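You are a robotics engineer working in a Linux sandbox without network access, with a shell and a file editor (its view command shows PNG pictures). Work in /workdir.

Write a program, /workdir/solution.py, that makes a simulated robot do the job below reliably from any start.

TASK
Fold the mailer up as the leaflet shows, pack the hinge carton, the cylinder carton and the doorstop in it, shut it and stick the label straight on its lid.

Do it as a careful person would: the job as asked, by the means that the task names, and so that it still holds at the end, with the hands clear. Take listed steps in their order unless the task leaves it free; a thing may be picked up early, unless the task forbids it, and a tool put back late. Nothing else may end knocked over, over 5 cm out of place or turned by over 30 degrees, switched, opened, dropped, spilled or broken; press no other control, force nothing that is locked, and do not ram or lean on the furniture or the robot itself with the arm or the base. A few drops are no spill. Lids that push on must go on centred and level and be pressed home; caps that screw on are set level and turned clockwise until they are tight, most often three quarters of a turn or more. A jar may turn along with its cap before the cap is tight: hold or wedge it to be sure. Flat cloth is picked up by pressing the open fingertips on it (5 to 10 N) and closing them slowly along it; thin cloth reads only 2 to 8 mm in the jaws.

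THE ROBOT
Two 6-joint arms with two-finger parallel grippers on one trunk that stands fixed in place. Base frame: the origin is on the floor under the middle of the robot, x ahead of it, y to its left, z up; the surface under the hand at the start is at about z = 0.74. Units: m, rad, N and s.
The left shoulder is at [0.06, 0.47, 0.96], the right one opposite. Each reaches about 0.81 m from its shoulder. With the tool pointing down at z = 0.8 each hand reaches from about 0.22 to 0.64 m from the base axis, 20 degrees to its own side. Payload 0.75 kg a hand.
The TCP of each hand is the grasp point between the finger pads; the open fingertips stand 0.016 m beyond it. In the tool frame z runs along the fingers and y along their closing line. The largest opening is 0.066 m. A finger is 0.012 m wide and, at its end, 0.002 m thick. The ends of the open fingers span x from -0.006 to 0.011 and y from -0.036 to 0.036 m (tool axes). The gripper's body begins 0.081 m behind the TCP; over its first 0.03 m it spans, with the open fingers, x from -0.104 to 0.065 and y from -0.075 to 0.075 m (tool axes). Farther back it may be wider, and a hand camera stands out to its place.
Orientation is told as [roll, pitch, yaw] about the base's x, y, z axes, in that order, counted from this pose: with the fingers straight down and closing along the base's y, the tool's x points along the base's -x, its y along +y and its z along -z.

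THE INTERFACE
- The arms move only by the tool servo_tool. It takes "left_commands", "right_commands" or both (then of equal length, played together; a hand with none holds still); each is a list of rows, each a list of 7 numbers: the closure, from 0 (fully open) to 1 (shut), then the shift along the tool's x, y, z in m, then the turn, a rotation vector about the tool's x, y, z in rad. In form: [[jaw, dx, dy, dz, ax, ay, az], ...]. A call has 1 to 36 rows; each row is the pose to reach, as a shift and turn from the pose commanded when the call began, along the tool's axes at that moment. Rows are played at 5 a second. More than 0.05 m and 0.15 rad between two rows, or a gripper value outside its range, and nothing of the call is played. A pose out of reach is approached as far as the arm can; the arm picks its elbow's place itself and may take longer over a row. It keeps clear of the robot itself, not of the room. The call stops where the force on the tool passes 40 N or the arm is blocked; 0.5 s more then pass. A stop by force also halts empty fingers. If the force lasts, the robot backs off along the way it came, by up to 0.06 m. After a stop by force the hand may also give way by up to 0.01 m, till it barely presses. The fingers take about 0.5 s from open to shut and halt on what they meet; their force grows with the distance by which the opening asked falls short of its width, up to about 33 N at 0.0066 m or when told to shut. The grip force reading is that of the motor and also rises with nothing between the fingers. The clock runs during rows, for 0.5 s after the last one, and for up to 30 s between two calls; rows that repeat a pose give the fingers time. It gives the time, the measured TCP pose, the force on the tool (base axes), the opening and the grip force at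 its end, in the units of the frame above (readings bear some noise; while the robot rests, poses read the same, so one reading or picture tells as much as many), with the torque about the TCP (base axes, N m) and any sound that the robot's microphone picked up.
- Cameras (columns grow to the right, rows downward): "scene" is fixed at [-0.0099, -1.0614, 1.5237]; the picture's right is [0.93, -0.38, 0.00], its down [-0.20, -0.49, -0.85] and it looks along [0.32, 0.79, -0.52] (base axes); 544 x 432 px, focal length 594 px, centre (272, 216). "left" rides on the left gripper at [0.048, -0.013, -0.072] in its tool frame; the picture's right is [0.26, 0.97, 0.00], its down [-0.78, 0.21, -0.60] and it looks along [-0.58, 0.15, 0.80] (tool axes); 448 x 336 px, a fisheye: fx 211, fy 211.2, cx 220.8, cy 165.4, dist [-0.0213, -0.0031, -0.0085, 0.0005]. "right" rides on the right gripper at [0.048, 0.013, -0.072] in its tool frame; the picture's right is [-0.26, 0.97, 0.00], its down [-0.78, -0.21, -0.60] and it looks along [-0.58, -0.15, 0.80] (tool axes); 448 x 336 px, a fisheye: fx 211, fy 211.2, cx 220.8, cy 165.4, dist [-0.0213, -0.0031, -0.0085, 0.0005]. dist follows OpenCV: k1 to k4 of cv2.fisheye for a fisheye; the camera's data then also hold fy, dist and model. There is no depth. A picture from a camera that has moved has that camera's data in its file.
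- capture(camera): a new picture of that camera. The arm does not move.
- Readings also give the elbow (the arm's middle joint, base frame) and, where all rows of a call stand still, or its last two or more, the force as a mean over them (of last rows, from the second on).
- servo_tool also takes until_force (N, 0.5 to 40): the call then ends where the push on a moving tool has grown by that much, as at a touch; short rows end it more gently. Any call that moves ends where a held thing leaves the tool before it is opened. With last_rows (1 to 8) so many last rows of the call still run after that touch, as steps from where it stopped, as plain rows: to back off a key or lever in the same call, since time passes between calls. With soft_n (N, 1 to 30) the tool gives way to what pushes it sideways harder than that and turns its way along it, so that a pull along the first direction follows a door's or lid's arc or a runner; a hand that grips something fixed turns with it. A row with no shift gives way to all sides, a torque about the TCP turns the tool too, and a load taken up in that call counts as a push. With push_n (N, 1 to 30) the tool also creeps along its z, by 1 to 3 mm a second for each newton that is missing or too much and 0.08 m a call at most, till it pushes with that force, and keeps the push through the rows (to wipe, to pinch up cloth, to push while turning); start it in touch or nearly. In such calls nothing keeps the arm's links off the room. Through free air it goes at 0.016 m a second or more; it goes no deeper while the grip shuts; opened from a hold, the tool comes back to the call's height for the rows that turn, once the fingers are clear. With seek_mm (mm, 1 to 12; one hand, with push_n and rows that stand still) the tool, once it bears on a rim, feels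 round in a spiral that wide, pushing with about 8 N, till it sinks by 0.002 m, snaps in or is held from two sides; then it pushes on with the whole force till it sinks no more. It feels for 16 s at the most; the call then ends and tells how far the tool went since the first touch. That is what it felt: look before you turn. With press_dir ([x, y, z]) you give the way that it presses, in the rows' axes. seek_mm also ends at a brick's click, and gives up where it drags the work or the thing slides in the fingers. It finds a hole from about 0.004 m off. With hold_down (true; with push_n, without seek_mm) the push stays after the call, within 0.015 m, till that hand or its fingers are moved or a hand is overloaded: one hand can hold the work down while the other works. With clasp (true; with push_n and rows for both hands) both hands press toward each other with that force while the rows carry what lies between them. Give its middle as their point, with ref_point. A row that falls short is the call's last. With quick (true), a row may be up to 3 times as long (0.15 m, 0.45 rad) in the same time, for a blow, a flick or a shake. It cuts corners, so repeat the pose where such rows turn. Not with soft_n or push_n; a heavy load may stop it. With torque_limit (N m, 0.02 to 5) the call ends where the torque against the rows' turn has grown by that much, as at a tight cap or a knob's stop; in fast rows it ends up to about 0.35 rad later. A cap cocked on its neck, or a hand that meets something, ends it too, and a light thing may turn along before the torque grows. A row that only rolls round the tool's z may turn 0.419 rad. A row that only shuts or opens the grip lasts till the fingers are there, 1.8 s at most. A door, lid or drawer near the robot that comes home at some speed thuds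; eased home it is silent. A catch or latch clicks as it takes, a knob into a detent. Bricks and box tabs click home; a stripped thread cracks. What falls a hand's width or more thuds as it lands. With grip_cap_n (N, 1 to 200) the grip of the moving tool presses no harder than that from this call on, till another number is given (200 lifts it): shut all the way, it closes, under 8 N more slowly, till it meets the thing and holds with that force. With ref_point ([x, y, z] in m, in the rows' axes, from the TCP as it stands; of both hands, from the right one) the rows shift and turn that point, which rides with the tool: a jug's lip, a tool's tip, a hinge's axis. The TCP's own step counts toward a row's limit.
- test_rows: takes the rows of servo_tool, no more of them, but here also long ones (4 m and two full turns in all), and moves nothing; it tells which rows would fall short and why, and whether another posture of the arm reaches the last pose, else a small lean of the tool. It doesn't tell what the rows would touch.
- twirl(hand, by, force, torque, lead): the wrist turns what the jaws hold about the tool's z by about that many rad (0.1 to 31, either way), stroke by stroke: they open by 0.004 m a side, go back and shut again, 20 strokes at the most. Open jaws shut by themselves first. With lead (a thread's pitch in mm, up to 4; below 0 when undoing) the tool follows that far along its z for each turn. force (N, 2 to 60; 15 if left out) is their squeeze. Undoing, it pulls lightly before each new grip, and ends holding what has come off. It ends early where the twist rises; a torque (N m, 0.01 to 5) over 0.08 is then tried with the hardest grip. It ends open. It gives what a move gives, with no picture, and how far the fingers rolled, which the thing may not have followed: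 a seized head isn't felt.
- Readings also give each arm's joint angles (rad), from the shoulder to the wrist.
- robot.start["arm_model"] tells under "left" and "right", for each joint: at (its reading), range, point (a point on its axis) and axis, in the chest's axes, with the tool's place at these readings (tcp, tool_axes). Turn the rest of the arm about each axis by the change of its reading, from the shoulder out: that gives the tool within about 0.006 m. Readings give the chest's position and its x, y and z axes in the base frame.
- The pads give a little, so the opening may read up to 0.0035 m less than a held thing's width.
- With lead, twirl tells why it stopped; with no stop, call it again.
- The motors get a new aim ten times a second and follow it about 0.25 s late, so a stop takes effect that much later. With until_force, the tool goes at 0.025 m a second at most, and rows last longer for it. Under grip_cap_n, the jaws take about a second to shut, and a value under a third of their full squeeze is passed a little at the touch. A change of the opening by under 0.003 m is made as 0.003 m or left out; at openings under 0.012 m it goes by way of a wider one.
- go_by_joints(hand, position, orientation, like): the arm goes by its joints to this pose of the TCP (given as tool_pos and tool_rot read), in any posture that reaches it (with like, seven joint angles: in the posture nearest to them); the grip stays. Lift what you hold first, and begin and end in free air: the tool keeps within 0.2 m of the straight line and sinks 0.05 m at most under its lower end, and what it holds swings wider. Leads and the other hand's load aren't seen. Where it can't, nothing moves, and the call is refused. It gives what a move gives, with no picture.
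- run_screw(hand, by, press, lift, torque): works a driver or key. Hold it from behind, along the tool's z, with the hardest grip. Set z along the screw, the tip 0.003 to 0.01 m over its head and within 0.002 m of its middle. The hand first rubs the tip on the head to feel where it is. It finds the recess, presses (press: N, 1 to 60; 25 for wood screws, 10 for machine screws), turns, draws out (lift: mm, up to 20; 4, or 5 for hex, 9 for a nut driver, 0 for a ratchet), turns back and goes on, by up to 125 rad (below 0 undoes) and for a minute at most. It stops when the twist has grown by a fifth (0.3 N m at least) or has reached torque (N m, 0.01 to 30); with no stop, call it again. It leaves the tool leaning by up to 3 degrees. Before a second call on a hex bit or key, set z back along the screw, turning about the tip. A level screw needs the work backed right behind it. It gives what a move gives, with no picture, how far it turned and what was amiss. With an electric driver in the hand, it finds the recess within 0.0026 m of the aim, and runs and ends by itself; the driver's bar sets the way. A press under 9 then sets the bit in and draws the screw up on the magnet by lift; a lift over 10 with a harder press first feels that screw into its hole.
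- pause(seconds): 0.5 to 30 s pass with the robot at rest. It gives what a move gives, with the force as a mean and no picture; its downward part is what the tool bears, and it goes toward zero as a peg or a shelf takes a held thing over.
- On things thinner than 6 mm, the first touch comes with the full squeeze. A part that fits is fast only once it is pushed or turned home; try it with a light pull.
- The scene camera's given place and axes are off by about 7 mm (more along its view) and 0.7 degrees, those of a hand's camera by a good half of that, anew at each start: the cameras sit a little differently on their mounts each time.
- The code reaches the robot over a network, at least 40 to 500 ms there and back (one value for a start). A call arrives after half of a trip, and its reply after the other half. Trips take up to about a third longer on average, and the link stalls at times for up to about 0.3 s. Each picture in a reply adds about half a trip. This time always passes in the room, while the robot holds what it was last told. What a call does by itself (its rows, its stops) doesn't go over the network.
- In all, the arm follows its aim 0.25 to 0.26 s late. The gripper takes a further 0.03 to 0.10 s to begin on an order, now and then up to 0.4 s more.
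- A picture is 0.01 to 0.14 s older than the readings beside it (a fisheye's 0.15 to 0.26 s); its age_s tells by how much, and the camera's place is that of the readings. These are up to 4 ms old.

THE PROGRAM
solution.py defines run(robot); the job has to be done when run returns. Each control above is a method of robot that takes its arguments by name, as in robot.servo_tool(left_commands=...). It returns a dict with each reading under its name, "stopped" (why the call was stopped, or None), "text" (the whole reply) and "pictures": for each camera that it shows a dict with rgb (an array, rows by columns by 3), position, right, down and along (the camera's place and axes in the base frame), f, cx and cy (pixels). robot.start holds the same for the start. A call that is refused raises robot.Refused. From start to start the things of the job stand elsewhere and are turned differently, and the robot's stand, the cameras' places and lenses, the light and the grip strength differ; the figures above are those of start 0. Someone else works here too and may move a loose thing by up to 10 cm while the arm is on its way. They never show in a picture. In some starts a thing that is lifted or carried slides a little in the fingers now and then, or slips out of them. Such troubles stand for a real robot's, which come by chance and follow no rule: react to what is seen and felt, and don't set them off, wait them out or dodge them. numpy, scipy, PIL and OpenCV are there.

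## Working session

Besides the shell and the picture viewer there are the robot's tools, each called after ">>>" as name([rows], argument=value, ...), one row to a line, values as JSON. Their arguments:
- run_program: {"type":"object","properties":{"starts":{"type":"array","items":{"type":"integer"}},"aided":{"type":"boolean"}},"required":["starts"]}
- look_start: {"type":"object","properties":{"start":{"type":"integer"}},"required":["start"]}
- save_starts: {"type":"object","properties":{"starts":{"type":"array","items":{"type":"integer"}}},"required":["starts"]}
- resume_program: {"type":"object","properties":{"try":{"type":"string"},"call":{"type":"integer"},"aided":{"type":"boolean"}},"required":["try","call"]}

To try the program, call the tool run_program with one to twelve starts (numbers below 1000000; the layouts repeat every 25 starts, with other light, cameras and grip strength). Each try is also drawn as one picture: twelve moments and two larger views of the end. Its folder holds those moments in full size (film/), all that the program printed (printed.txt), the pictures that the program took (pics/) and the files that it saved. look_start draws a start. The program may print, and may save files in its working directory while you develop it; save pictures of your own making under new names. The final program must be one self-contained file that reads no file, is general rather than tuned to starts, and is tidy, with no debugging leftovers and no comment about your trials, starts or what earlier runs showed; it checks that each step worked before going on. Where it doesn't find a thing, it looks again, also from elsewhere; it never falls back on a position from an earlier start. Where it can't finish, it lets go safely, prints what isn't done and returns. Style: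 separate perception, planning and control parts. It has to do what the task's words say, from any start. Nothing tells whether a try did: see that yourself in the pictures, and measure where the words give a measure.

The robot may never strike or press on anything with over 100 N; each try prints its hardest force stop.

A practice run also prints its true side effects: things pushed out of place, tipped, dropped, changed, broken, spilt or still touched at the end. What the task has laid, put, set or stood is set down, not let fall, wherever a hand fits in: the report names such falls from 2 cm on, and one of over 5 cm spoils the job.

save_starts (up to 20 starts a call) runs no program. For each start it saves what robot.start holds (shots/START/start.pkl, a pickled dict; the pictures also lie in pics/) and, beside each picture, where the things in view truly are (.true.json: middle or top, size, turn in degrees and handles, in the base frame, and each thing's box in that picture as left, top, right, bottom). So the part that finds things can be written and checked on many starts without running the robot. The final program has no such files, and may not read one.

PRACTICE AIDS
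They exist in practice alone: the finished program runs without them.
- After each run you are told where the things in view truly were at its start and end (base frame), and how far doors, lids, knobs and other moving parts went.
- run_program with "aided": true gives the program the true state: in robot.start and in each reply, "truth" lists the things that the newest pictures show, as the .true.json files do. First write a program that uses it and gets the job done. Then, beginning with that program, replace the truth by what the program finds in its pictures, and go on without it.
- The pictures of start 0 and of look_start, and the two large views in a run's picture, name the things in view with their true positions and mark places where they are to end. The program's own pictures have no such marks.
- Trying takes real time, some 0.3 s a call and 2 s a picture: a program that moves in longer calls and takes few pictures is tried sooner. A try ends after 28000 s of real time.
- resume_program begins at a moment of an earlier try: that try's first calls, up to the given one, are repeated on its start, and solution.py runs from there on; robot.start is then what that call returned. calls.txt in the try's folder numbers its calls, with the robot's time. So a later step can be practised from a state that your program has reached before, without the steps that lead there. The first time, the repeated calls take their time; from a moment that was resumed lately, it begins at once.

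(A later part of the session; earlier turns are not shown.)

>>> run_program(starts=[23,9,4,1,14,17,20,18,22,2], aided=true)

```text
start 23: the program ran to its end; ended at 1186 s after 562 calls; force stops 0; side effects: none; picture: runs/074_start23/film.png
truly, at the start (base frame, m): mailer middle [0.292, 0.033, 0.741], turned -85.0 degrees; hinge carton middle [0.344, 0.369, 0.749], turned -12.0 degrees; mailer inside top [0.296, 0.033, 0.743], turned -85.0 degrees; cylinder carton middle [0.491, 0.395, 0.75], turned -175.0 degrees; doorstop middle [0.325, 0.457, 0.75], turned 150.0 degrees; label middle [0.312, -0.274, 0.815], turned -121.0 degrees; mailer front wall middle [0.199, 0.024, 0.741], turned to 0.0 degrees (shut 90.0, open 0.0); mailer back wall middle [0.385, 0.041, 0.741], turned to -0.0 degrees (shut 90.0, open 0.0); mailer right outer wall middle [0.304, -0.102, 0.741], turned to 0.0 degrees (shut 90.0, open 0.0); mailer right front ear middle [0.212, -0.103, 0.741], turned to -0.0 degrees (shut 90.0, open 0.0); mailer right back ear middle [0.395, -0.086, 0.741], turned to 0.0 degrees (shut 90.0, open 0.0); mailer right wall top middle [0.308, -0.136, 0.741], turned to 0.0 degrees (shut 90.0, open 0.0); mailer left outer wall middle [0.279, 0.167, 0.741], turned to 0.0 degrees (shut 90.0, open 0.0); mailer left front ear middle [0.188, 0.151, 0.741], turned to -0.0 degrees (shut 90.0, open 0.0); mailer left back ear middle [0.371, 0.168, 0.741], turned to 0.0 degrees (shut 90.0, open 0.0); mailer right inner wall middle [0.311, -0.171, 0.741], turned to 0.0 degrees (shut 90.0, open 0.0)
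truly, at the end (base frame, m): label middle [0.35, -0.009, 0.804], turned -95.0 degrees; mailer left wall top middle [0.36, 0.107, 0.805], turned to 81.1 degrees (shut 90.0, open 0.0); mailer right wall top middle [0.343, -0.093, 0.805], turned to 80.0 degrees (shut 90.0, open 0.0); mailer left lid wing middle [0.36, 0.099, 0.779], turned to 89.1 degrees (shut 90.0, open 0.0); mailer left outer wall middle [0.36, 0.11, 0.773], turned to 89.6 degrees (shut 90.0, open 0.0); mailer right lid wing middle [0.345, -0.085, 0.779], turned to 89.1 degrees (shut 90.0, open 0.0); mailer right outer wall middle [0.343, -0.096, 0.773], turned to 89.6 degrees (shut 90.0, open 0.0); mailer left inner wall middle [0.359, 0.103, 0.775], turned to 98.1 degrees (shut 90.0, open 0.0); mailer right inner wall middle [0.344, -0.089, 0.775], turned to 99.2 degrees (shut 90.0, open 0.0); mailer lid middle [0.352, 0.007, 0.802], turned to 91.5 degrees (shut 90.0, open 0.0); mailer front wall middle [0.29, 0.012, 0.773], turned to 89.4 degrees (shut 90.0, open 0.0); label feeder middle [0.349, -0.296, 0.777], turned -121.0 degrees; leaflet middle [0.73, -0.035, 0.873], turned -87.0 degrees
truly, parts that move: mailer front wall turns from 90 (shut) to 0 (open) degrees: 0 at the start, -0.1 to 89.9 on the way, 89.4 at the end; mailer back wall turns from 90 (shut) to 0 (open) degrees: -0 at the start, -0.1 to 91.2 on the way, 90.7 at the end; mailer right outer wall turns from 90 (shut) to 0 (open) degrees: 0 at the start, -0.6 to 90.4 on the way, 89.6 at the end; mailer right front ear turns from 90 (shut) to 0 (open) degrees: -0 at the start, -2.8 to 169.9 on the way, 89.6 at the end; mailer right back ear turns from 90 (shut) to 0 (open) degrees: 0 at the start, -1.1 to 167.5 on the way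, 89.6 at the end; mailer right wall top turns from 90 (shut) to 0 (open) degrees: 0 at the start, -0.3 to 99.1 on the way, 80 at the end; mailer left outer wall turns from 90 (shut) to 0 (open) degrees: 0 at the start, -0.2 to 90.4 on the way, 89.6 at the end; mailer left front ear turns from 90 (shut) to 0 (open) degrees: -0 at the start, -26.2 to 160.7 on the way, 89.5 at the end
complete

start 9: the program ran to its end; ended at 1033 s after 543 calls; force stops 0; side effects: none; picture: runs/074_start9/film.png
truly, at the start (base frame, m): mailer middle [0.326, -0.016, 0.741], turned -95.0 degrees; hinge carton middle [0.356, 0.308, 0.749], turned -58.0 degrees; mailer inside top [0.33, -0.016, 0.743], turned -95.0 degrees; cylinder carton middle [0.521, 0.357, 0.75], turned -33.0 degrees; doorstop middle [0.579, 0.247, 0.75], turned -162.0 degrees; label middle [0.619, -0.258, 0.815], turned -78.0 degrees; mailer left inner wall middle [0.345, 0.188, 0.741], turned to 0.0 degrees (shut 90.0, open 0.0); mailer left wall top middle [0.342, 0.154, 0.741], turned to 0.0 degrees (shut 90.0, open 0.0); mailer left outer wall middle [0.339, 0.119, 0.741], turned to 0.0 degrees (shut 90.0, open 0.0); mailer right outer wall middle [0.314, -0.15, 0.741], turned to 0.0 degrees (shut 90.0, open 0.0); mailer right front ear middle [0.223, -0.134, 0.741], turned to -0.0 degrees (shut 90.0, open 0.0); mailer front wall middle [0.234, -0.007, 0.741], turned to 0.0 degrees (shut 90.0, open 0.0); mailer left front ear middle [0.247, 0.12, 0.741], turned to -0.0 degrees (shut 90.0, open 0.0); mailer right wall top middle [0.31, -0.185, 0.741], turned to 0.0 degrees (shut 90.0, open 0.0); mailer left back ear middle [0.43, 0.103, 0.741], turned to 0.0 degrees (shut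 90.0, open 0.0); mailer right back ear middle [0.406, -0.151, 0.741], turned to 0.0 degrees (shut 90.0, open 0.0)
truly, at the end (base frame, m): label middle [0.37, -0.022, 0.804], turned -94.0 degrees; mailer right wall top middle [0.364, -0.102, 0.805], turned to 80.4 degrees (shut 90.0, open 0.0); mailer left wall top middle [0.374, 0.098, 0.805], turned to 81.1 degrees (shut 90.0, open 0.0); mailer right lid wing middle [0.365, -0.094, 0.779], turned to 89.1 degrees (shut 90.0, open 0.0); mailer right outer wall middle [0.364, -0.105, 0.773], turned to 89.6 degrees (shut 90.0, open 0.0); mailer left lid wing middle [0.375, 0.09, 0.779], turned to 89.1 degrees (shut 90.0, open 0.0); mailer left outer wall middle [0.375, 0.101, 0.773], turned to 89.6 degrees (shut 90.0, open 0.0); mailer right inner wall middle [0.364, -0.098, 0.775], turned to 98.9 degrees (shut 90.0, open 0.0); mailer left inner wall middle [0.374, 0.094, 0.775], turned to 98.2 degrees (shut 90.0, open 0.0); mailer lid middle [0.37, -0.002, 0.802], turned to 91.5 degrees (shut 90.0, open 0.0); mailer front wall middle [0.307, 0.001, 0.773], turned to 89.3 degrees (shut 90.0, open 0.0); mailer tuck flap middle [0.311, 0.001, 0.772], turned to 88.1 degrees (shut 90.0, open 0.0); mailer back wall middle [0.43, -0.005, 0.773], turned to 90.7 degrees (shut 90.0, open 0.0); label feeder middle [0.661, -0.249, 0.777], turned -78.0 degrees
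truly, parts that move: mailer left inner wall turns from 90 (shut) to 0 (open) degrees: 0 at the start, 0 to 109.8 on the way, 98.2 at the end; mailer left wall top turns from 90 (shut) to 0 (open) degrees: 0 at the start, -0.2 to 99.1 on the way, 81.1 at the end; mailer left outer wall turns from 90 (shut) to 0 (open) degrees: 0 at the start, -0.2 to 90.4 on the way, 89.6 at the end; mailer right outer wall turns from 90 (shut) to 0 (open) degrees: 0 at the start, 0 to 90.4 on the way, 89.6 at the end; mailer right front ear turns from 90 (shut) to 0 (open) degrees: -0 at the start, -1.5 to 166 on the way, 89.5 at the end; mailer front wall turns from 90 (shut) to 0 (open) degrees: 0 at the start, -0.3 to 90 on the way, 89.3 at the end; mailer left front ear turns from 90 (shut) to 0 (open) degrees: -0 at the start, -26.4 to 165.4 on the way, 89.5 at the end; mailer right wall top turns from 90 (shut) to 0 (open) degrees: 0 at the start, -0.2 to 99.3 on the way, 80.4 at the end
complete 1x2

start 4: the program ran to its end; ended at 984 s after 539 calls; force stops 0; side effects: none; picture: runs/074_start4/film.png
truly, at the start (base frame, m): mailer middle [0.256, 0.05, 0.741], turned -95.0 degrees; hinge carton middle [0.383, 0.405, 0.749], turned 63.0 degrees; mailer inside top [0.26, 0.049, 0.743], turned -95.0 degrees; cylinder carton middle [0.521, 0.228, 0.75], turned -122.0 degrees; doorstop middle [0.266, 0.376, 0.75], turned -164.0 degrees; label middle [0.436, -0.343, 0.815], turned -59.0 degrees; mailer left inner wall middle [0.274, 0.253, 0.741], turned to 0.0 degrees (shut 90.0, open 0.0); mailer left back ear middle [0.359, 0.169, 0.741], turned to 0.0 degrees (shut 90.0, open 0.0); mailer left wall top middle [0.271, 0.219, 0.741],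 turned to 0.0 degrees (shut 90.0, open 0.0); mailer left lid wing middle [0.451, 0.149, 0.741], turned to 0.0 degrees (shut 90.0, open 0.0); mailer back wall middle [0.349, 0.042, 0.741], turned to -0.0 degrees (shut 90.0, open 0.0); mailer right back ear middle [0.337, -0.085, 0.741], turned to 0.0 degrees (shut 90.0, open 0.0); mailer right outer wall middle [0.245, -0.085, 0.741], turned to 0.0 degrees (shut 90.0, open 0.0); mailer left outer wall middle [0.268, 0.184, 0.741], turned to 0.0 degrees (shut 90.0, open 0.0); mailer right wall top middle [0.242, -0.119, 0.741], turned to 0.0 degrees (shut 90.0, open 0.0); mailer front wall middle [0.164, 0.058, 0.741], turned to 0.0 degrees (shut 90.0, open 0.0)
truly, at the end (base frame, m): mailer middle [0.369, -0.007, 0.741], turned -95.0 degrees; hinge carton middle [0.378, 0.047, 0.752], turned 172.0 degrees; mailer inside top [0.373, -0.007, 0.743], turned -95.0 degrees; cylinder carton middle [0.365, -0.064, 0.753], turned -3.0 degrees; doorstop middle [0.372, -0.008, 0.753], turned 9.0 degrees; label middle [0.436, -0.343, 0.815], turned -59.0 degrees; mailer right lid wing middle [0.372, -0.101, 0.848], turned to 86.1 degrees (shut 90.0, open 0.0); mailer left lid wing middle [0.39, 0.085, 0.848], turned to 86.8 degrees (shut 90.0, open 0.0); mailer tuck flap middle [0.349, -0.005, 0.92], turned to 43.9 degrees (shut 90.0, open 0.0); mailer right wall top middle [0.36, -0.106, 0.805], turned to 80.5 degrees (shut 90.0, open 0.0); mailer left wall top middle [0.379, 0.093, 0.805], turned to 80.5 degrees (shut 90.0, open 0.0); mailer right outer wall middle [0.36, -0.11, 0.773], turned to 89.6 degrees (shut 90.0, open 0.0); mailer right inner wall middle [0.36, -0.103, 0.775], turned to 98.8 degrees (shut 90.0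, open 0.0); mailer lid middle [0.402, -0.01, 0.858], turned to 25.9 degrees (shut 90.0, open 0.0); mailer left outer wall middle [0.379, 0.096, 0.773], turned to 89.6 degrees (shut 90.0, open 0.0); mailer left inner wall middle [0.379, 0.089, 0.775], turned to 98.8 degrees (shut 90.0, open 0.0)
truly, parts that move: mailer left inner wall turns from 90 (shut) to 0 (open) degrees: 0 at the start, 0 to 110.1 on the way, 98.8 at the end; mailer left back ear turns from 90 (shut) to 0 (open) degrees: 0 at the start, -25.3 to 164.3 on the way, 89.5 at the end; mailer left wall top turns from 90 (shut) to 0 (open) degrees: 0 at the start, -0.1 to 99.3 on the way, 80.5 at the end; mailer left lid wing turns from 90 (shut) to 0 (open) degrees: 0 at the start, -17.7 to 171.9 on the way, 86.8 at the end; mailer back wall turns from 90 (shut) to 0 (open) degrees: -0 at the start, -0.1 to 89.5 on the way, 89.5 at the end; mailer right back ear turns from 90 (shut) to 0 (open) degrees: 0 at the start, -2.8 to 167.2 on the way, 89.6 at the end; mailer right outer wall turns from 90 (shut) to 0 (open) degrees: 0 at the start, 0 to 90.4 on the way, 89.6 at the end; mailer left outer wall turns from 90 (shut) to 0 (open) degrees: 0 at the start, -0.1 to 90.4 on the way, 89.6 at the end
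FAILED at shut the lid 1x2 9x2 15x2 15x3

start 1: the program ran to its end; ended at 1111 s after 532 calls; force stops 0; side effects: none; picture: runs/074_start1/film.png
truly, at the start (base frame, m): mailer middle [0.293, 0.163, 0.741], turned -87.0 degrees; hinge carton middle [0.303, 0.492, 0.749], turned -97.0 degrees; mailer inside top [0.297, 0.163, 0.743], turned -87.0 degrees; cylinder carton middle [0.529, 0.35, 0.75], turned -168.0 degrees; doorstop middle [0.545, 0.495, 0.75], turned -107.0 degrees; label middle [0.509, -0.203, 0.815], turned -126.0 degrees; mailer right wall top middle [0.303, -0.007, 0.741], turned to 0.0 degrees (shut 90.0, open 0.0); mailer right outer wall middle [0.301, 0.028, 0.741], turned to 0.0 degrees (shut 90.0, open 0.0); mailer right inner wall middle [0.305, -0.041, 0.742], turned to 0.0 degrees (shut 90.0, open 0.0); mailer right front ear middle [0.209, 0.03, 0.741], turned to 0.0 degrees (shut 90.0, open 0.0); mailer right back ear middle [0.392, 0.041, 0.741], turned to 0.0 degrees (shut 90.0, open 0.0); mailer front wall middle [0.2, 0.157, 0.741], turned to 0.0 degrees (shut 90.0, open 0.0); mailer back wall middle [0.386, 0.169, 0.741], turned to 0.0 degrees (shut 90.0, open 0.0); mailer right lid wing middle [0.485, 0.059, 0.741], turned to 0.0 degrees (shut 90.0, open 0.0); mailer left inner wall middle [0.281, 0.367, 0.741], turned to 0.0 degrees (shut 90.0, open 0.0); mailer left wall top middle [0.283, 0.333, 0.741], turned to 0.0 degrees (shut 90.0, open 0.0)
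truly, at the end (base frame, m): label middle [0.375, -0.025, 0.804], turned -89.0 degrees; mailer right wall top middle [0.375, -0.104, 0.805], turned to 80.6 degrees (shut 90.0, open 0.0); mailer left wall top middle [0.37, 0.096, 0.805], turned to 81.1 degrees (shut 90.0, open 0.0); mailer right lid wing middle [0.376, -0.096, 0.779], turned to 89.1 degrees (shut 90.0, open 0.0); mailer left lid wing middle [0.371, 0.088, 0.779], turned to 89.1 degrees (shut 90.0, open 0.0); mailer right outer wall middle [0.376, -0.108, 0.773], turned to 89.6 degrees (shut 90.0, open 0.0); mailer left outer wall middle [0.37, 0.099, 0.773], turned to 89.6 degrees (shut 90.0, open 0.0); mailer right inner wall middle [0.375, -0.1, 0.775], turned to 98.6 degrees (shut 90.0, open 0.0); mailer left inner wall middle [0.37, 0.092, 0.775], turned to 98.2 degrees (shut 90.0, open 0.0); mailer lid middle [0.374, -0.004, 0.802], turned to 91.5 degrees (shut 90.0, open 0.0); mailer front wall middle [0.311, -0.006, 0.773], turned to 89.3 degrees (shut 90.0, open 0.0); label feeder middle [0.543, -0.228, 0.777], turned -126.0 degrees
truly, parts that move: mailer right wall top turns from 90 (shut) to 0 (open) degrees: 0 at the start, -0.2 to 99.4 on the way, 80.6 at the end; mailer right outer wall turns from 90 (shut) to 0 (open) degrees: 0 at the start, 0 to 90.4 on the way, 89.6 at the end; mailer right inner wall turns from 90 (shut) to 0 (open) degrees: 0 at the start, 0 to 104.8 on the way, 98.6 at the end; mailer right front ear turns from 90 (shut) to 0 (open) degrees: 0 at the start, -2.8 to 166.3 on the way, 89.5 at the end; mailer right back ear turns from 90 (shut) to 0 (open) degrees: 0 at the start, -2.9 to 170 on the way, 89.5 at the end; mailer front wall turns from 90 (shut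) to 0 (open) degrees: 0 at the start, -0.2 to 133.9 on the way, 89.3 at the end; mailer back wall turns from 90 (shut) to 0 (open) degrees: 0 at the start, 0 to 91.2 on the way, 90.7 at the end; mailer right lid wing turns from 90 (shut) to 0 (open) degrees: 0 at the start, 0 to 171.1 on the way, 89.1 at the end
complete

start 14: the program ran to its end; ended at 320 s after 186 calls; force stops 0; side effects: none; picture: runs/074_start14/film.png
truly, at the start (base frame, m): mailer middle [0.337, 0.088, 0.741], turned -117.0 degrees; hinge carton middle [0.327, 0.535, 0.749], turned 89.0 degrees; mailer inside top [0.34, 0.086, 0.743], turned -117.0 degrees; cylinder carton middle [0.373, 0.421, 0.75], turned 104.0 degrees; doorstop middle [0.274, 0.424, 0.75], turned -4.0 degrees; label middle [0.486, -0.203, 0.815], turned -90.0 degrees; mailer right outer wall middle [0.276, -0.033, 0.741], turned to 0.0 degrees (shut 90.0, open 0.0); mailer right front ear middle [0.197, 0.015, 0.741], turned to -0.0 degrees (shut 90.0, open 0.0); mailer front wall middle [0.254, 0.129, 0.741], turned to 0.0 degrees (shut 90.0, open 0.0); mailer right wall top middle [0.26, -0.064, 0.741], turned to 0.0 degrees (shut 90.0, open 0.0); mailer right back ear middle [0.361, -0.068, 0.741], turned to 0.0 degrees (shut 90.0, open 0.0); mailer right inner wall middle [0.245, -0.095, 0.741], turned to 0.0 degrees (shut 90.0, open 0.0); mailer back wall middle [0.42, 0.045, 0.741], turned to -0.0 degrees (shut 90.0, open 0.0); mailer left outer wall middle [0.398, 0.208, 0.741], turned to 0.0 degrees (shut 90.0, open 0.0); mailer left front ear middle [0.312, 0.243, 0.741], turned to -0.0 degrees (shut 90.0, open 0.0); mailer right lid wing middle [0.45, -0.099, 0.741],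 turned to 0.0 degrees (shut 90.0, open 0.0)
truly, at the end (base frame, m): mailer middle [0.344, 0.072, 0.742], turned -95.0 degrees; hinge carton middle [0.327, 0.535, 0.749], turned 89.0 degrees; mailer inside top [0.348, 0.072, 0.743], turned -95.0 degrees; cylinder carton middle [0.432, 0.457, 0.75], turned -61.0 degrees; doorstop middle [0.274, 0.424, 0.75], turned -4.0 degrees; label middle [0.486, -0.203, 0.815], turned -90.0 degrees; mailer left wall top middle [0.359, 0.242, 0.742], turned to 0.2 degrees (shut 90.0, open 0.0); mailer left outer wall middle [0.356, 0.207, 0.742], turned to 0.0 degrees (shut 90.0, open 0.0); mailer left front ear middle [0.264, 0.207, 0.742], turned to 0.0 degrees (shut 90.0, open 0.0); mailer right outer wall middle [0.332, -0.062, 0.742], turned to 0.0 degrees (shut 90.0, open 0.0); mailer right wall top middle [0.329, -0.097, 0.742], turned to -0.1 degrees (shut 90.0, open 0.0); mailer right front ear middle [0.242, -0.047, 0.742], turned to 0.0 degrees (shut 90.0, open 0.0); mailer left inner wall middle [0.362, 0.276, 0.742], turned to -0.0 degrees (shut 90.0, open 0.0); mailer right inner wall middle [0.326, -0.131, 0.742], turned to 0.1 degrees (shut 90.0, open 0.0); mailer left back ear middle [0.447, 0.191, 0.742], turned to 0.0 degrees (shut 90.0, open 0.0); mailer right back ear middle [0.424, -0.063, 0.742], turned to 0.0 degrees (shut 90.0, open 0.0)
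truly, parts that move: mailer right outer wall turns from 90 (shut) to 0 (open) degrees: 0 at the start, 0 to 0 on the way, 0 at the end; mailer right front ear turns from 90 (shut) to 0 (open) degrees: -0 at the start, -0 to -0 on the way, 0 at the end; mailer front wall turns from 90 (shut) to 0 (open) degrees: 0 at the start, 0 to 0 on the way, 0 at the end; mailer right wall top turns from 90 (shut) to 0 (open) degrees: 0 at the start, -0.1 to 0.3 on the way, -0.1 at the end; mailer right back ear turns from 90 (shut) to 0 (open) degrees: 0 at the start, 0 to 0 on the way, 0 at the end; mailer right inner wall turns from 90 (shut) to 0 (open) degrees: 0 at the start, 0 to 0.1 on the way, 0.1 at the end; mailer back wall turns from 90 (shut) to 0 (open) degrees: -0 at the start, -0.1 to -0 on the way, -0 at the end; mailer left outer wall turns from 90 (shut) to 0 (open) degrees: 0 at the start, 0 to 0 on the way, 0 at the end
FAILED at fold the back wall 1x2 1x3

start 17: the program ran to its end; ended at 1008 s after 548 calls; force stops 0; side effects: none; picture: runs/074_start17/film.png
truly, at the start (base frame, m): mailer middle [0.301, 0.105, 0.741], turned -91.0 degrees; hinge carton middle [0.545, 0.266, 0.749], turned 151.0 degrees; mailer inside top [0.305, 0.105, 0.743], turned -91.0 degrees; cylinder carton middle [0.319, 0.402, 0.75], turned 49.0 degrees; doorstop middle [0.416, 0.474, 0.75], turned 148.0 degrees; label middle [0.484, -0.226, 0.815], turned -54.0 degrees; mailer right outer wall middle [0.299, -0.03, 0.741], turned to 0.0 degrees (shut 90.0, open 0.0); mailer right wall top middle [0.298, -0.065, 0.741], turned to 0.0 degrees (shut 90.0, open 0.0); mailer right front ear middle [0.207, -0.021, 0.741], turned to -0.0 degrees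 (shut 90.0, open 0.0); mailer right back ear middle [0.39, -0.024, 0.741], turned to 0.0 degrees (shut 90.0, open 0.0); mailer right inner wall middle [0.297, -0.099, 0.741], turned to 0.0 degrees (shut 90.0, open 0.0); mailer front wall middle [0.208, 0.107, 0.741], turned to 0.0 degrees (shut 90.0, open 0.0); mailer back wall middle [0.394, 0.103, 0.741], turned to -0.0 degrees (shut 90.0, open 0.0); mailer right lid wing middle [0.484, -0.014, 0.741], turned to 0.0 degrees (shut 90.0, open 0.0); mailer lid middle [0.486, 0.101, 0.741], turned to -0.0 degrees (shut 90.0, open 0.0); mailer left outer wall middle [0.304, 0.24, 0.741], turned to 0.0 degrees (shut 90.0, open 0.0)
truly, at the end (base frame, m): label middle [0.349, -0.023, 0.804], turned -92.0 degrees; mailer left wall top middle [0.353, 0.098, 0.805], turned to 81.5 degrees (shut 90.0, open 0.0); mailer right wall top middle [0.347, -0.102, 0.805], turned to 79.9 degrees (shut 90.0, open 0.0); mailer left lid wing middle [0.353, 0.09, 0.779], turned to 89.1 degrees (shut 90.0, open 0.0); mailer left outer wall middle [0.353, 0.101, 0.773], turned to 89.6 degrees (shut 90.0, open 0.0); mailer right lid wing middle [0.348, -0.095, 0.779], turned to 89.1 degrees (shut 90.0, open 0.0); mailer left inner wall middle [0.353, 0.094, 0.774], turned to 97.8 degrees (shut 90.0, open 0.0); mailer right outer wall middle [0.347, -0.106, 0.773], turned to 89.6 degrees (shut 90.0, open 0.0); mailer right inner wall middle [0.347, -0.099, 0.775], turned to 99.3 degrees (shut 90.0, open 0.0); mailer lid middle [0.351, -0.002, 0.802], turned to 91.5 degrees (shut 90.0, open 0.0); mailer front wall middle [0.288, 0.0, 0.773], turned to 89.3 degrees (shut 90.0, open 0.0); label feeder middle [0.518, -0.201, 0.777], turned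 -54.0 degrees; leaflet middle [0.724, 0.074, 0.873], turned -87.0 degrees
truly, parts that move: mailer right outer wall turns from 90 (shut) to 0 (open) degrees: 0 at the start, 0 to 90.4 on the way, 89.6 at the end; mailer right wall top turns from 90 (shut) to 0 (open) degrees: 0 at the start, -0.2 to 99.5 on the way, 79.9 at the end; mailer right front ear turns from 90 (shut) to 0 (open) degrees: -0 at the start, -2.6 to 168.9 on the way, 89.6 at the end; mailer right back ear turns from 90 (shut) to 0 (open) degrees: 0 at the start, -4 to 166 on the way, 89.6 at the end; mailer right inner wall turns from 90 (shut) to 0 (open) degrees: 0 at the start, 0 to 104.6 on the way, 99.3 at the end; mailer front wall turns from 90 (shut) to 0 (open) degrees: 0 at the start, -0.2 to 90.1 on the way, 89.3 at the end; mailer back wall turns from 90 (shut) to 0 (open) degrees: -0 at the start, -0 to 91.2 on the way, 90.7 at the end; mailer right lid wing turns from 90 (shut) to 0 (open) degrees: 0 at the start, 0 to 168.8 on the way, 89.1 at the end
complete 1x2 1x3 10x2

start 20: the program ran to its end; ended at 472 s after 259 calls; force stops 3, the hardest at 44 N; side effects: none; picture: runs/074_start20/film.png
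truly, at the start (base frame, m): mailer middle [0.316, 0.049, 0.741], turned -76.0 degrees; hinge carton middle [0.299, 0.436, 0.749], turned -178.0 degrees; mailer inside top [0.32, 0.05, 0.743], turned -76.0 degrees; cylinder carton middle [0.606, 0.296, 0.75], turned -104.0 degrees; doorstop middle [0.389, 0.311, 0.75], turned -89.0 degrees; label middle [0.463, -0.264, 0.815], turned -81.0 degrees; mailer right outer wall middle [0.348, -0.082, 0.741], turned to 0.0 degrees (shut 90.0, open 0.0); mailer right wall top middle [0.356, -0.116, 0.741], turned to 0.0 degrees (shut 90.0, open 0.0); mailer right back ear middle [0.435, -0.053, 0.741], turned to 0.0 degrees (shut 90.0, open 0.0); mailer right inner wall middle [0.364, -0.149, 0.741], turned to 0.0 degrees (shut 90.0, open 0.0); mailer right front ear middle [0.257, -0.096, 0.741], turned to -0.0 degrees (shut 90.0, open 0.0); mailer back wall middle [0.407, 0.071, 0.741], turned to -0.0 degrees (shut 90.0, open 0.0); mailer front wall middle [0.226, 0.027, 0.741], turned to 0.0 degrees (shut 90.0, open 0.0); mailer right lid wing middle [0.523, -0.02, 0.741], turned to 0.0 degrees (shut 90.0, open 0.0); mailer lid middle [0.495, 0.092, 0.741], turned to -0.0 degrees (shut 90.0, open 0.0); mailer left outer wall middle [0.284, 0.18, 0.741], turned to 0.0 degrees (shut 90.0, open 0.0)
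truly, at the end (base frame, m): mailer middle [0.376, 0.097, 0.742], turned -90.0 degrees; hinge carton middle [0.299, 0.436, 0.749], turned -178.0 degrees; mailer inside top [0.38, 0.097, 0.743], turned -90.0 degrees; cylinder carton middle [0.611, 0.354, 0.75], turned -90.0 degrees; doorstop middle [0.459, 0.442, 0.75], turned -89.0 degrees; label middle [0.463, -0.264, 0.815], turned -81.0 degrees; mailer left inner wall middle [0.376, 0.301, 0.742], turned to 0.2 degrees (shut 90.0, open 0.0); mailer left wall top middle [0.376, 0.267, 0.742], turned to -0.3 degrees (shut 90.0, open 0.0); mailer right inner wall middle [0.377, -0.107, 0.741], turned to 0.1 degrees (shut 90.0, open 0.0); mailer right wall top middle [0.377, -0.073, 0.742], turned to -0.1 degrees (shut 90.0, open 0.0); mailer left back ear middle [0.439, 0.201, 0.782], turned to 82.0 degrees (shut 90.0, open 0.0); mailer right front ear middle [0.32, -0.006, 0.782], turned to 84.2 degrees (shut 90.0, open 0.0); mailer right outer wall middle [0.377, -0.038, 0.742], turned to 0.0 degrees (shut 90.0, open 0.0); mailer left outer wall middle [0.376, 0.232, 0.742], turned to 0.0 degrees (shut 90.0, open 0.0); mailer left front ear middle [0.319, 0.201, 0.782], turned to 81.4 degrees (shut 90.0, open 0.0); mailer left lid wing middle [0.524, 0.212, 0.83], turned to 0.9 degrees (shut 90.0, open 0.0)
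truly, parts that move: mailer right outer wall turns from 90 (shut) to 0 (open) degrees: 0 at the start, -0.1 to 2.1 on the way, 0 at the end; mailer right wall top turns from 90 (shut) to 0 (open) degrees: 0 at the start, -0.3 to 1.2 on the way, -0.1 at the end; mailer right back ear turns from 90 (shut) to 0 (open) degrees: 0 at the start, -2.5 to 0.9 on the way, -0.5 at the end; mailer right inner wall turns from 90 (shut) to 0 (open) degrees: 0 at the start, 0 to 0.3 on the way, 0.1 at the end; mailer right front ear turns from 90 (shut) to 0 (open) degrees: -0 at the start, -2.9 to 166.4 on the way, 84.2 at the end; mailer back wall turns from 90 (shut) to 0 (open) degrees: -0 at the start, -0.1 to 45.2 on the way, 45.2 at the end; mailer front wall turns from 90 (shut) to 0 (open) degrees: 0 at the start, -0.1 to 134.2 on the way, 54.5 at the end; mailer right lid wing turns from 90 (shut) to 0 (open) degrees: 0 at the start, 0 to 0.8 on the way, 0.8 at the end
FAILED at fold the right back ear 1x2 6x2 6x3

start 18: the program ran to its end; ended at 971 s after 551 calls; force stops 1, the hardest at 46 N; side effects: none; picture: runs/074_start18/film.png
truly, at the start (base frame, m): mailer middle [0.291, 0.097, 0.741], turned -66.0 degrees; hinge carton middle [0.313, 0.505, 0.749], turned -148.0 degrees; mailer inside top [0.295, 0.099, 0.743], turned -66.0 degrees; cylinder carton middle [0.512, 0.463, 0.75], turned 2.0 degrees; doorstop middle [0.424, 0.41, 0.75], turned 66.0 degrees; label middle [0.481, -0.308, 0.815], turned -86.0 degrees; mailer right outer wall middle [0.345, -0.026, 0.741], turned to 0.0 degrees (shut 90.0, open 0.0); mailer right front ear middle [0.258, -0.056, 0.741], turned to -0.0 degrees (shut 90.0, open 0.0); mailer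 right wall top middle [0.359, -0.058, 0.741], turned to 0.0 degrees (shut 90.0, open 0.0); mailer front wall middle [0.206, 0.06, 0.741], turned to 0.0 degrees (shut 90.0, open 0.0); mailer right inner wall middle [0.373, -0.09, 0.741], turned to 0.0 degrees (shut 90.0, open 0.0); mailer right back ear middle [0.426, 0.017, 0.741], turned to 0.0 degrees (shut 90.0, open 0.0); mailer back wall middle [0.376, 0.135, 0.741], turned to -0.0 degrees (shut 90.0, open 0.0); mailer left back ear middle [0.324, 0.251, 0.741], turned to 0.0 degrees (shut 90.0, open 0.0); mailer left lid wing middle [0.414, 0.277, 0.741], turned to 0.0 degrees (shut 90.0, open 0.0); mailer left inner wall middle [0.209, 0.284, 0.741], turned to 0.0 degrees (shut 90.0, open 0.0)
truly, at the end (base frame, m): label middle [0.355, -0.008, 0.804], turned -93.0 degrees; mailer right wall top middle [0.353, -0.093, 0.805], turned to 80.5 degrees (shut 90.0, open 0.0); mailer left wall top middle [0.363, 0.107, 0.805], turned to 81.7 degrees (shut 90.0, open 0.0); mailer right lid wing middle [0.354, -0.085, 0.779], turned to 89.1 degrees (shut 90.0, open 0.0); mailer right outer wall middle [0.353, -0.096, 0.773], turned to 89.6 degrees (shut 90.0, open 0.0); mailer right inner wall middle [0.353, -0.089, 0.775], turned to 98.8 degrees (shut 90.0, open 0.0); mailer left lid wing middle [0.364, 0.1, 0.779], turned to 89.1 degrees (shut 90.0, open 0.0); mailer left outer wall middle [0.364, 0.111, 0.773], turned to 89.6 degrees (shut 90.0, open 0.0); mailer left inner wall middle [0.363, 0.104, 0.774], turned to 97.6 degrees (shut 90.0, open 0.0); mailer lid middle [0.359, 0.007, 0.802], turned to 91.5 degrees (shut 90.0, open 0.0); mailer front wall middle [0.296, 0.011, 0.773], turned to 89.3 degrees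 (shut 90.0, open 0.0); label feeder middle [0.524, -0.305, 0.777], turned -87.0 degrees; leaflet middle [0.709, 0.082, 0.873], turned -86.0 degrees
truly, parts that move: mailer right outer wall turns from 90 (shut) to 0 (open) degrees: 0 at the start, 0 to 90.4 on the way, 89.6 at the end; mailer right front ear turns from 90 (shut) to 0 (open) degrees: -0 at the start, -2.9 to 169.9 on the way, 89.5 at the end; mailer right wall top turns from 90 (shut) to 0 (open) degrees: 0 at the start, -0.2 to 99.3 on the way, 80.5 at the end; mailer front wall turns from 90 (shut) to 0 (open) degrees: 0 at the start, -0.3 to 134.6 on the way, 89.3 at the end; mailer right inner wall turns from 90 (shut) to 0 (open) degrees: 0 at the start, 0 to 104.1 on the way, 98.8 at the end; mailer right back ear turns from 90 (shut) to 0 (open) degrees: 0 at the start, -3.4 to 168.3 on the way, 89.5 at the end; mailer back wall turns from 90 (shut) to 0 (open) degrees: -0 at the start, -0.1 to 91.1 on the way, 90.7 at the end; mailer left back ear turns from 90 (shut) to 0 (open) degrees: 0 at the start, -24.7 to 163 on the way, 89.6 at the end
complete 16x2

start 22: the program ran to its end; ended at 257 s after 160 calls; force stops 0; side effects: none; picture: runs/074_start22/film.png
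truly, at the start (base frame, m): mailer middle [0.238, 0.012, 0.741], turned -75.0 degrees; hinge carton middle [0.394, 0.418, 0.749], turned -3.0 degrees; mailer inside top [0.242, 0.013, 0.743], turned -75.0 degrees; cylinder carton middle [0.49, 0.23, 0.75], turned 120.0 degrees; doorstop middle [0.354, 0.329, 0.75], turned -56.0 degrees; label middle [0.512, -0.277, 0.815], turned -125.0 degrees; mailer back wall middle [0.328, 0.036, 0.741], turned to -0.0 degrees (shut 90.0, open 0.0); mailer right back ear middle [0.36, -0.087, 0.741], turned to 0.0 degrees (shut 90.0, open 0.0); mailer right outer wall middle [0.273, -0.118, 0.741], turned to 0.0 degrees (shut 90.0, open 0.0); mailer right wall top middle [0.282, -0.152, 0.741], turned to 0.0 degrees (shut 90.0, open 0.0); mailer lid middle [0.416, 0.06, 0.741], turned to -0.0 degrees (shut 90.0, open 0.0); mailer front wall middle [0.149, -0.012, 0.741], turned to 0.0 degrees (shut 90.0, open 0.0); mailer right lid wing middle [0.447, -0.051, 0.741], turned to 0.0 degrees (shut 90.0, open 0.0); mailer right front ear middle [0.183, -0.134, 0.741], turned to -0.0 degrees (shut 90.0, open 0.0); mailer right inner wall middle [0.291, -0.185, 0.741], turned to 0.0 degrees (shut 90.0, open 0.0); mailer left back ear middle [0.294, 0.159, 0.741], turned to 0.0 degrees (shut 90.0, open 0.0)
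truly, at the end (base frame, m): mailer middle [0.305, 0.055, 0.742], turned -90.0 degrees; hinge carton middle [0.394, 0.418, 0.749], turned -3.0 degrees; mailer inside top [0.309, 0.055, 0.743], turned -90.0 degrees; cylinder carton middle [0.6, 0.353, 0.75], turned -90.0 degrees; label middle [0.512, -0.277, 0.815], turned -125.0 degrees; mailer left wall top middle [0.306, 0.225, 0.742], turned to 0.1 degrees (shut 90.0, open 0.0); mailer left outer wall middle [0.306, 0.19, 0.742], turned to 0.0 degrees (shut 90.0, open 0.0); mailer right outer wall middle [0.304, -0.08, 0.742], turned to -0.0 degrees (shut 90.0, open 0.0); mailer left front ear middle [0.214, 0.183, 0.742], turned to 0.0 degrees (shut 90.0, open 0.0); mailer right wall top middle [0.304, -0.114, 0.742], turned to -0.1 degrees (shut 90.0, open 0.0); mailer right front ear middle [0.213, -0.072, 0.742], turned to 0.0 degrees (shut 90.0, open 0.0); mailer left inner wall middle [0.306, 0.26, 0.742], turned to -0.0 degrees (shut 90.0, open 0.0); mailer right inner wall middle [0.304, -0.149, 0.742], turned to 0.1 degrees (shut 90.0, open 0.0); mailer left back ear middle [0.397, 0.182, 0.742], turned to 0.0 degrees (shut 90.0, open 0.0); mailer right back ear middle [0.396, -0.072, 0.742], turned to 0.0 degrees (shut 90.0, open 0.0); mailer front wall middle [0.212, 0.056, 0.742], turned to 0.0 degrees (shut 90.0, open 0.0)
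truly, parts that move: mailer back wall turns from 90 (shut) to 0 (open) degrees: -0 at the start, -0 to -0 on the way, -0 at the end; mailer right back ear turns from 90 (shut) to 0 (open) degrees: 0 at the start, 0 to 0 on the way, 0 at the end; mailer right outer wall turns from 90 (shut) to 0 (open) degrees: 0 at the start, 0 to 0 on the way, -0 at the end; mailer right wall top turns from 90 (shut) to 0 (open) degrees: 0 at the start, -0.1 to 0.3 on the way, -0.1 at the end; mailer lid turns from 90 (shut) to 0 (open) degrees: -0 at the start, -0 to -0 on the way, 0 at the end; mailer front wall turns from 90 (shut) to 0 (open) degrees: 0 at the start, 0 to 0 on the way, 0 at the end; mailer right lid wing turns from 90 (shut) to 0 (open) degrees: 0 at the start, 0 to 0 on the way, 0 at the end; mailer right front ear turns from 90 (shut) to 0 (open) degrees: -0 at the start, -0 to -0 on the way, 0 at the end
FAILED at fold the back wall 1x2 1x3

start 2: the program ran to its end; ended at 1225 s after 562 calls; force stops 0; side effects: none; picture: runs/074_start2/film.png
truly, at the start (base frame, m): mailer middle [0.269, -0.082, 0.741], turned -65.0 degrees; hinge carton middle [0.473, 0.148, 0.749], turned 178.0 degrees; mailer inside top [0.272, -0.08, 0.743], turned -65.0 degrees; cylinder carton middle [0.525, 0.224, 0.75], turned 178.0 degrees; doorstop middle [0.324, 0.415, 0.75], turned 164.0 degrees; label middle [0.458, -0.363, 0.815], turned -69.0 degrees; mailer left lid wing middle [0.389, 0.1, 0.741], turned to 0.0 degrees (shut 90.0, open 0.0); mailer left back ear middle [0.299, 0.072, 0.741], turned to 0.0 degrees (shut 90.0, open 0.0); mailer lid middle [0.436, -0.005, 0.741], turned to -0.0 degrees (shut 90.0, open 0.0); mailer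 left inner wall middle [0.184, 0.104, 0.741], turned to 0.0 degrees (shut 90.0, open 0.0); mailer left wall top middle [0.198, 0.072, 0.741], turned to 0.0 degrees (shut 90.0, open 0.0); mailer left outer wall middle [0.212, 0.041, 0.741], turned to 0.0 degrees (shut 90.0, open 0.0); mailer tuck flap middle [0.516, 0.032, 0.741], turned to -0.0 degrees (shut 90.0, open 0.0); mailer back wall middle [0.353, -0.043, 0.741], turned to -0.0 degrees (shut 90.0, open 0.0); mailer front wall middle [0.184, -0.121, 0.741], turned to 0.0 degrees (shut 90.0, open 0.0); mailer right outer wall middle [0.325, -0.205, 0.741], turned to 0.0 degrees (shut 90.0, open 0.0)
truly, at the end (base frame, m): label middle [0.363, -0.01, 0.804], turned -92.0 degrees; mailer right wall top middle [0.361, -0.092, 0.805], turned to 80.8 degrees (shut 90.0, open 0.0); mailer left wall top middle [0.367, 0.109, 0.805], turned to 81.6 degrees (shut 90.0, open 0.0); mailer right lid wing middle [0.362, -0.084, 0.779], turned to 89.1 degrees (shut 90.0, open 0.0); mailer right outer wall middle [0.361, -0.095, 0.773], turned to 89.6 degrees (shut 90.0, open 0.0); mailer right inner wall middle [0.362, -0.088, 0.775], turned to 98.4 degrees (shut 90.0, open 0.0); mailer left lid wing middle [0.367, 0.101, 0.779], turned to 89.1 degrees (shut 90.0, open 0.0); mailer left outer wall middle [0.367, 0.112, 0.773], turned to 89.6 degrees (shut 90.0, open 0.0); mailer left inner wall middle [0.367, 0.105, 0.774], turned to 97.6 degrees (shut 90.0, open 0.0); mailer lid middle [0.365, 0.008, 0.802], turned to 91.5 degrees (shut 90.0, open 0.0); mailer front wall middle [0.302, 0.01, 0.773], turned to 89.4 degrees (shut 90.0, open 0.0); mailer tuck flap middle [0.306, 0.01, 0.772], turned to 88.1 degrees (shut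 90.0, open 0.0); label feeder middle [0.498, -0.347, 0.777], turned -69.0 degrees; leaflet middle [0.718, -0.124, 0.873], turned -99.0 degrees
truly, parts that move: mailer left lid wing turns from 90 (shut) to 0 (open) degrees: 0 at the start, 0 to 163.1 on the way, 89.1 at the end; mailer left back ear turns from 90 (shut) to 0 (open) degrees: 0 at the start, -27.8 to 162.1 on the way, 89.6 at the end; mailer lid turns from 90 (shut) to 0 (open) degrees: -0 at the start, -2.5 to 91.5 on the way, 91.5 at the end; mailer left inner wall turns from 90 (shut) to 0 (open) degrees: 0 at the start, 0 to 108.1 on the way, 97.6 at the end; mailer left wall top turns from 90 (shut) to 0 (open) degrees: 0 at the start, -0.2 to 99.2 on the way, 81.6 at the end; mailer left outer wall turns from 90 (shut) to 0 (open) degrees: 0 at the start, 0 to 90.4 on the way, 89.6 at the end; mailer tuck flap turns from 90 (shut) to 0 (open) degrees: -0 at the start, -0 to 99.1 on the way, 88.1 at the end; mailer back wall turns from 90 (shut) to 0 (open) degrees: -0 at the start, -0 to 91.2 on the way, 90.7 at the end
complete
```

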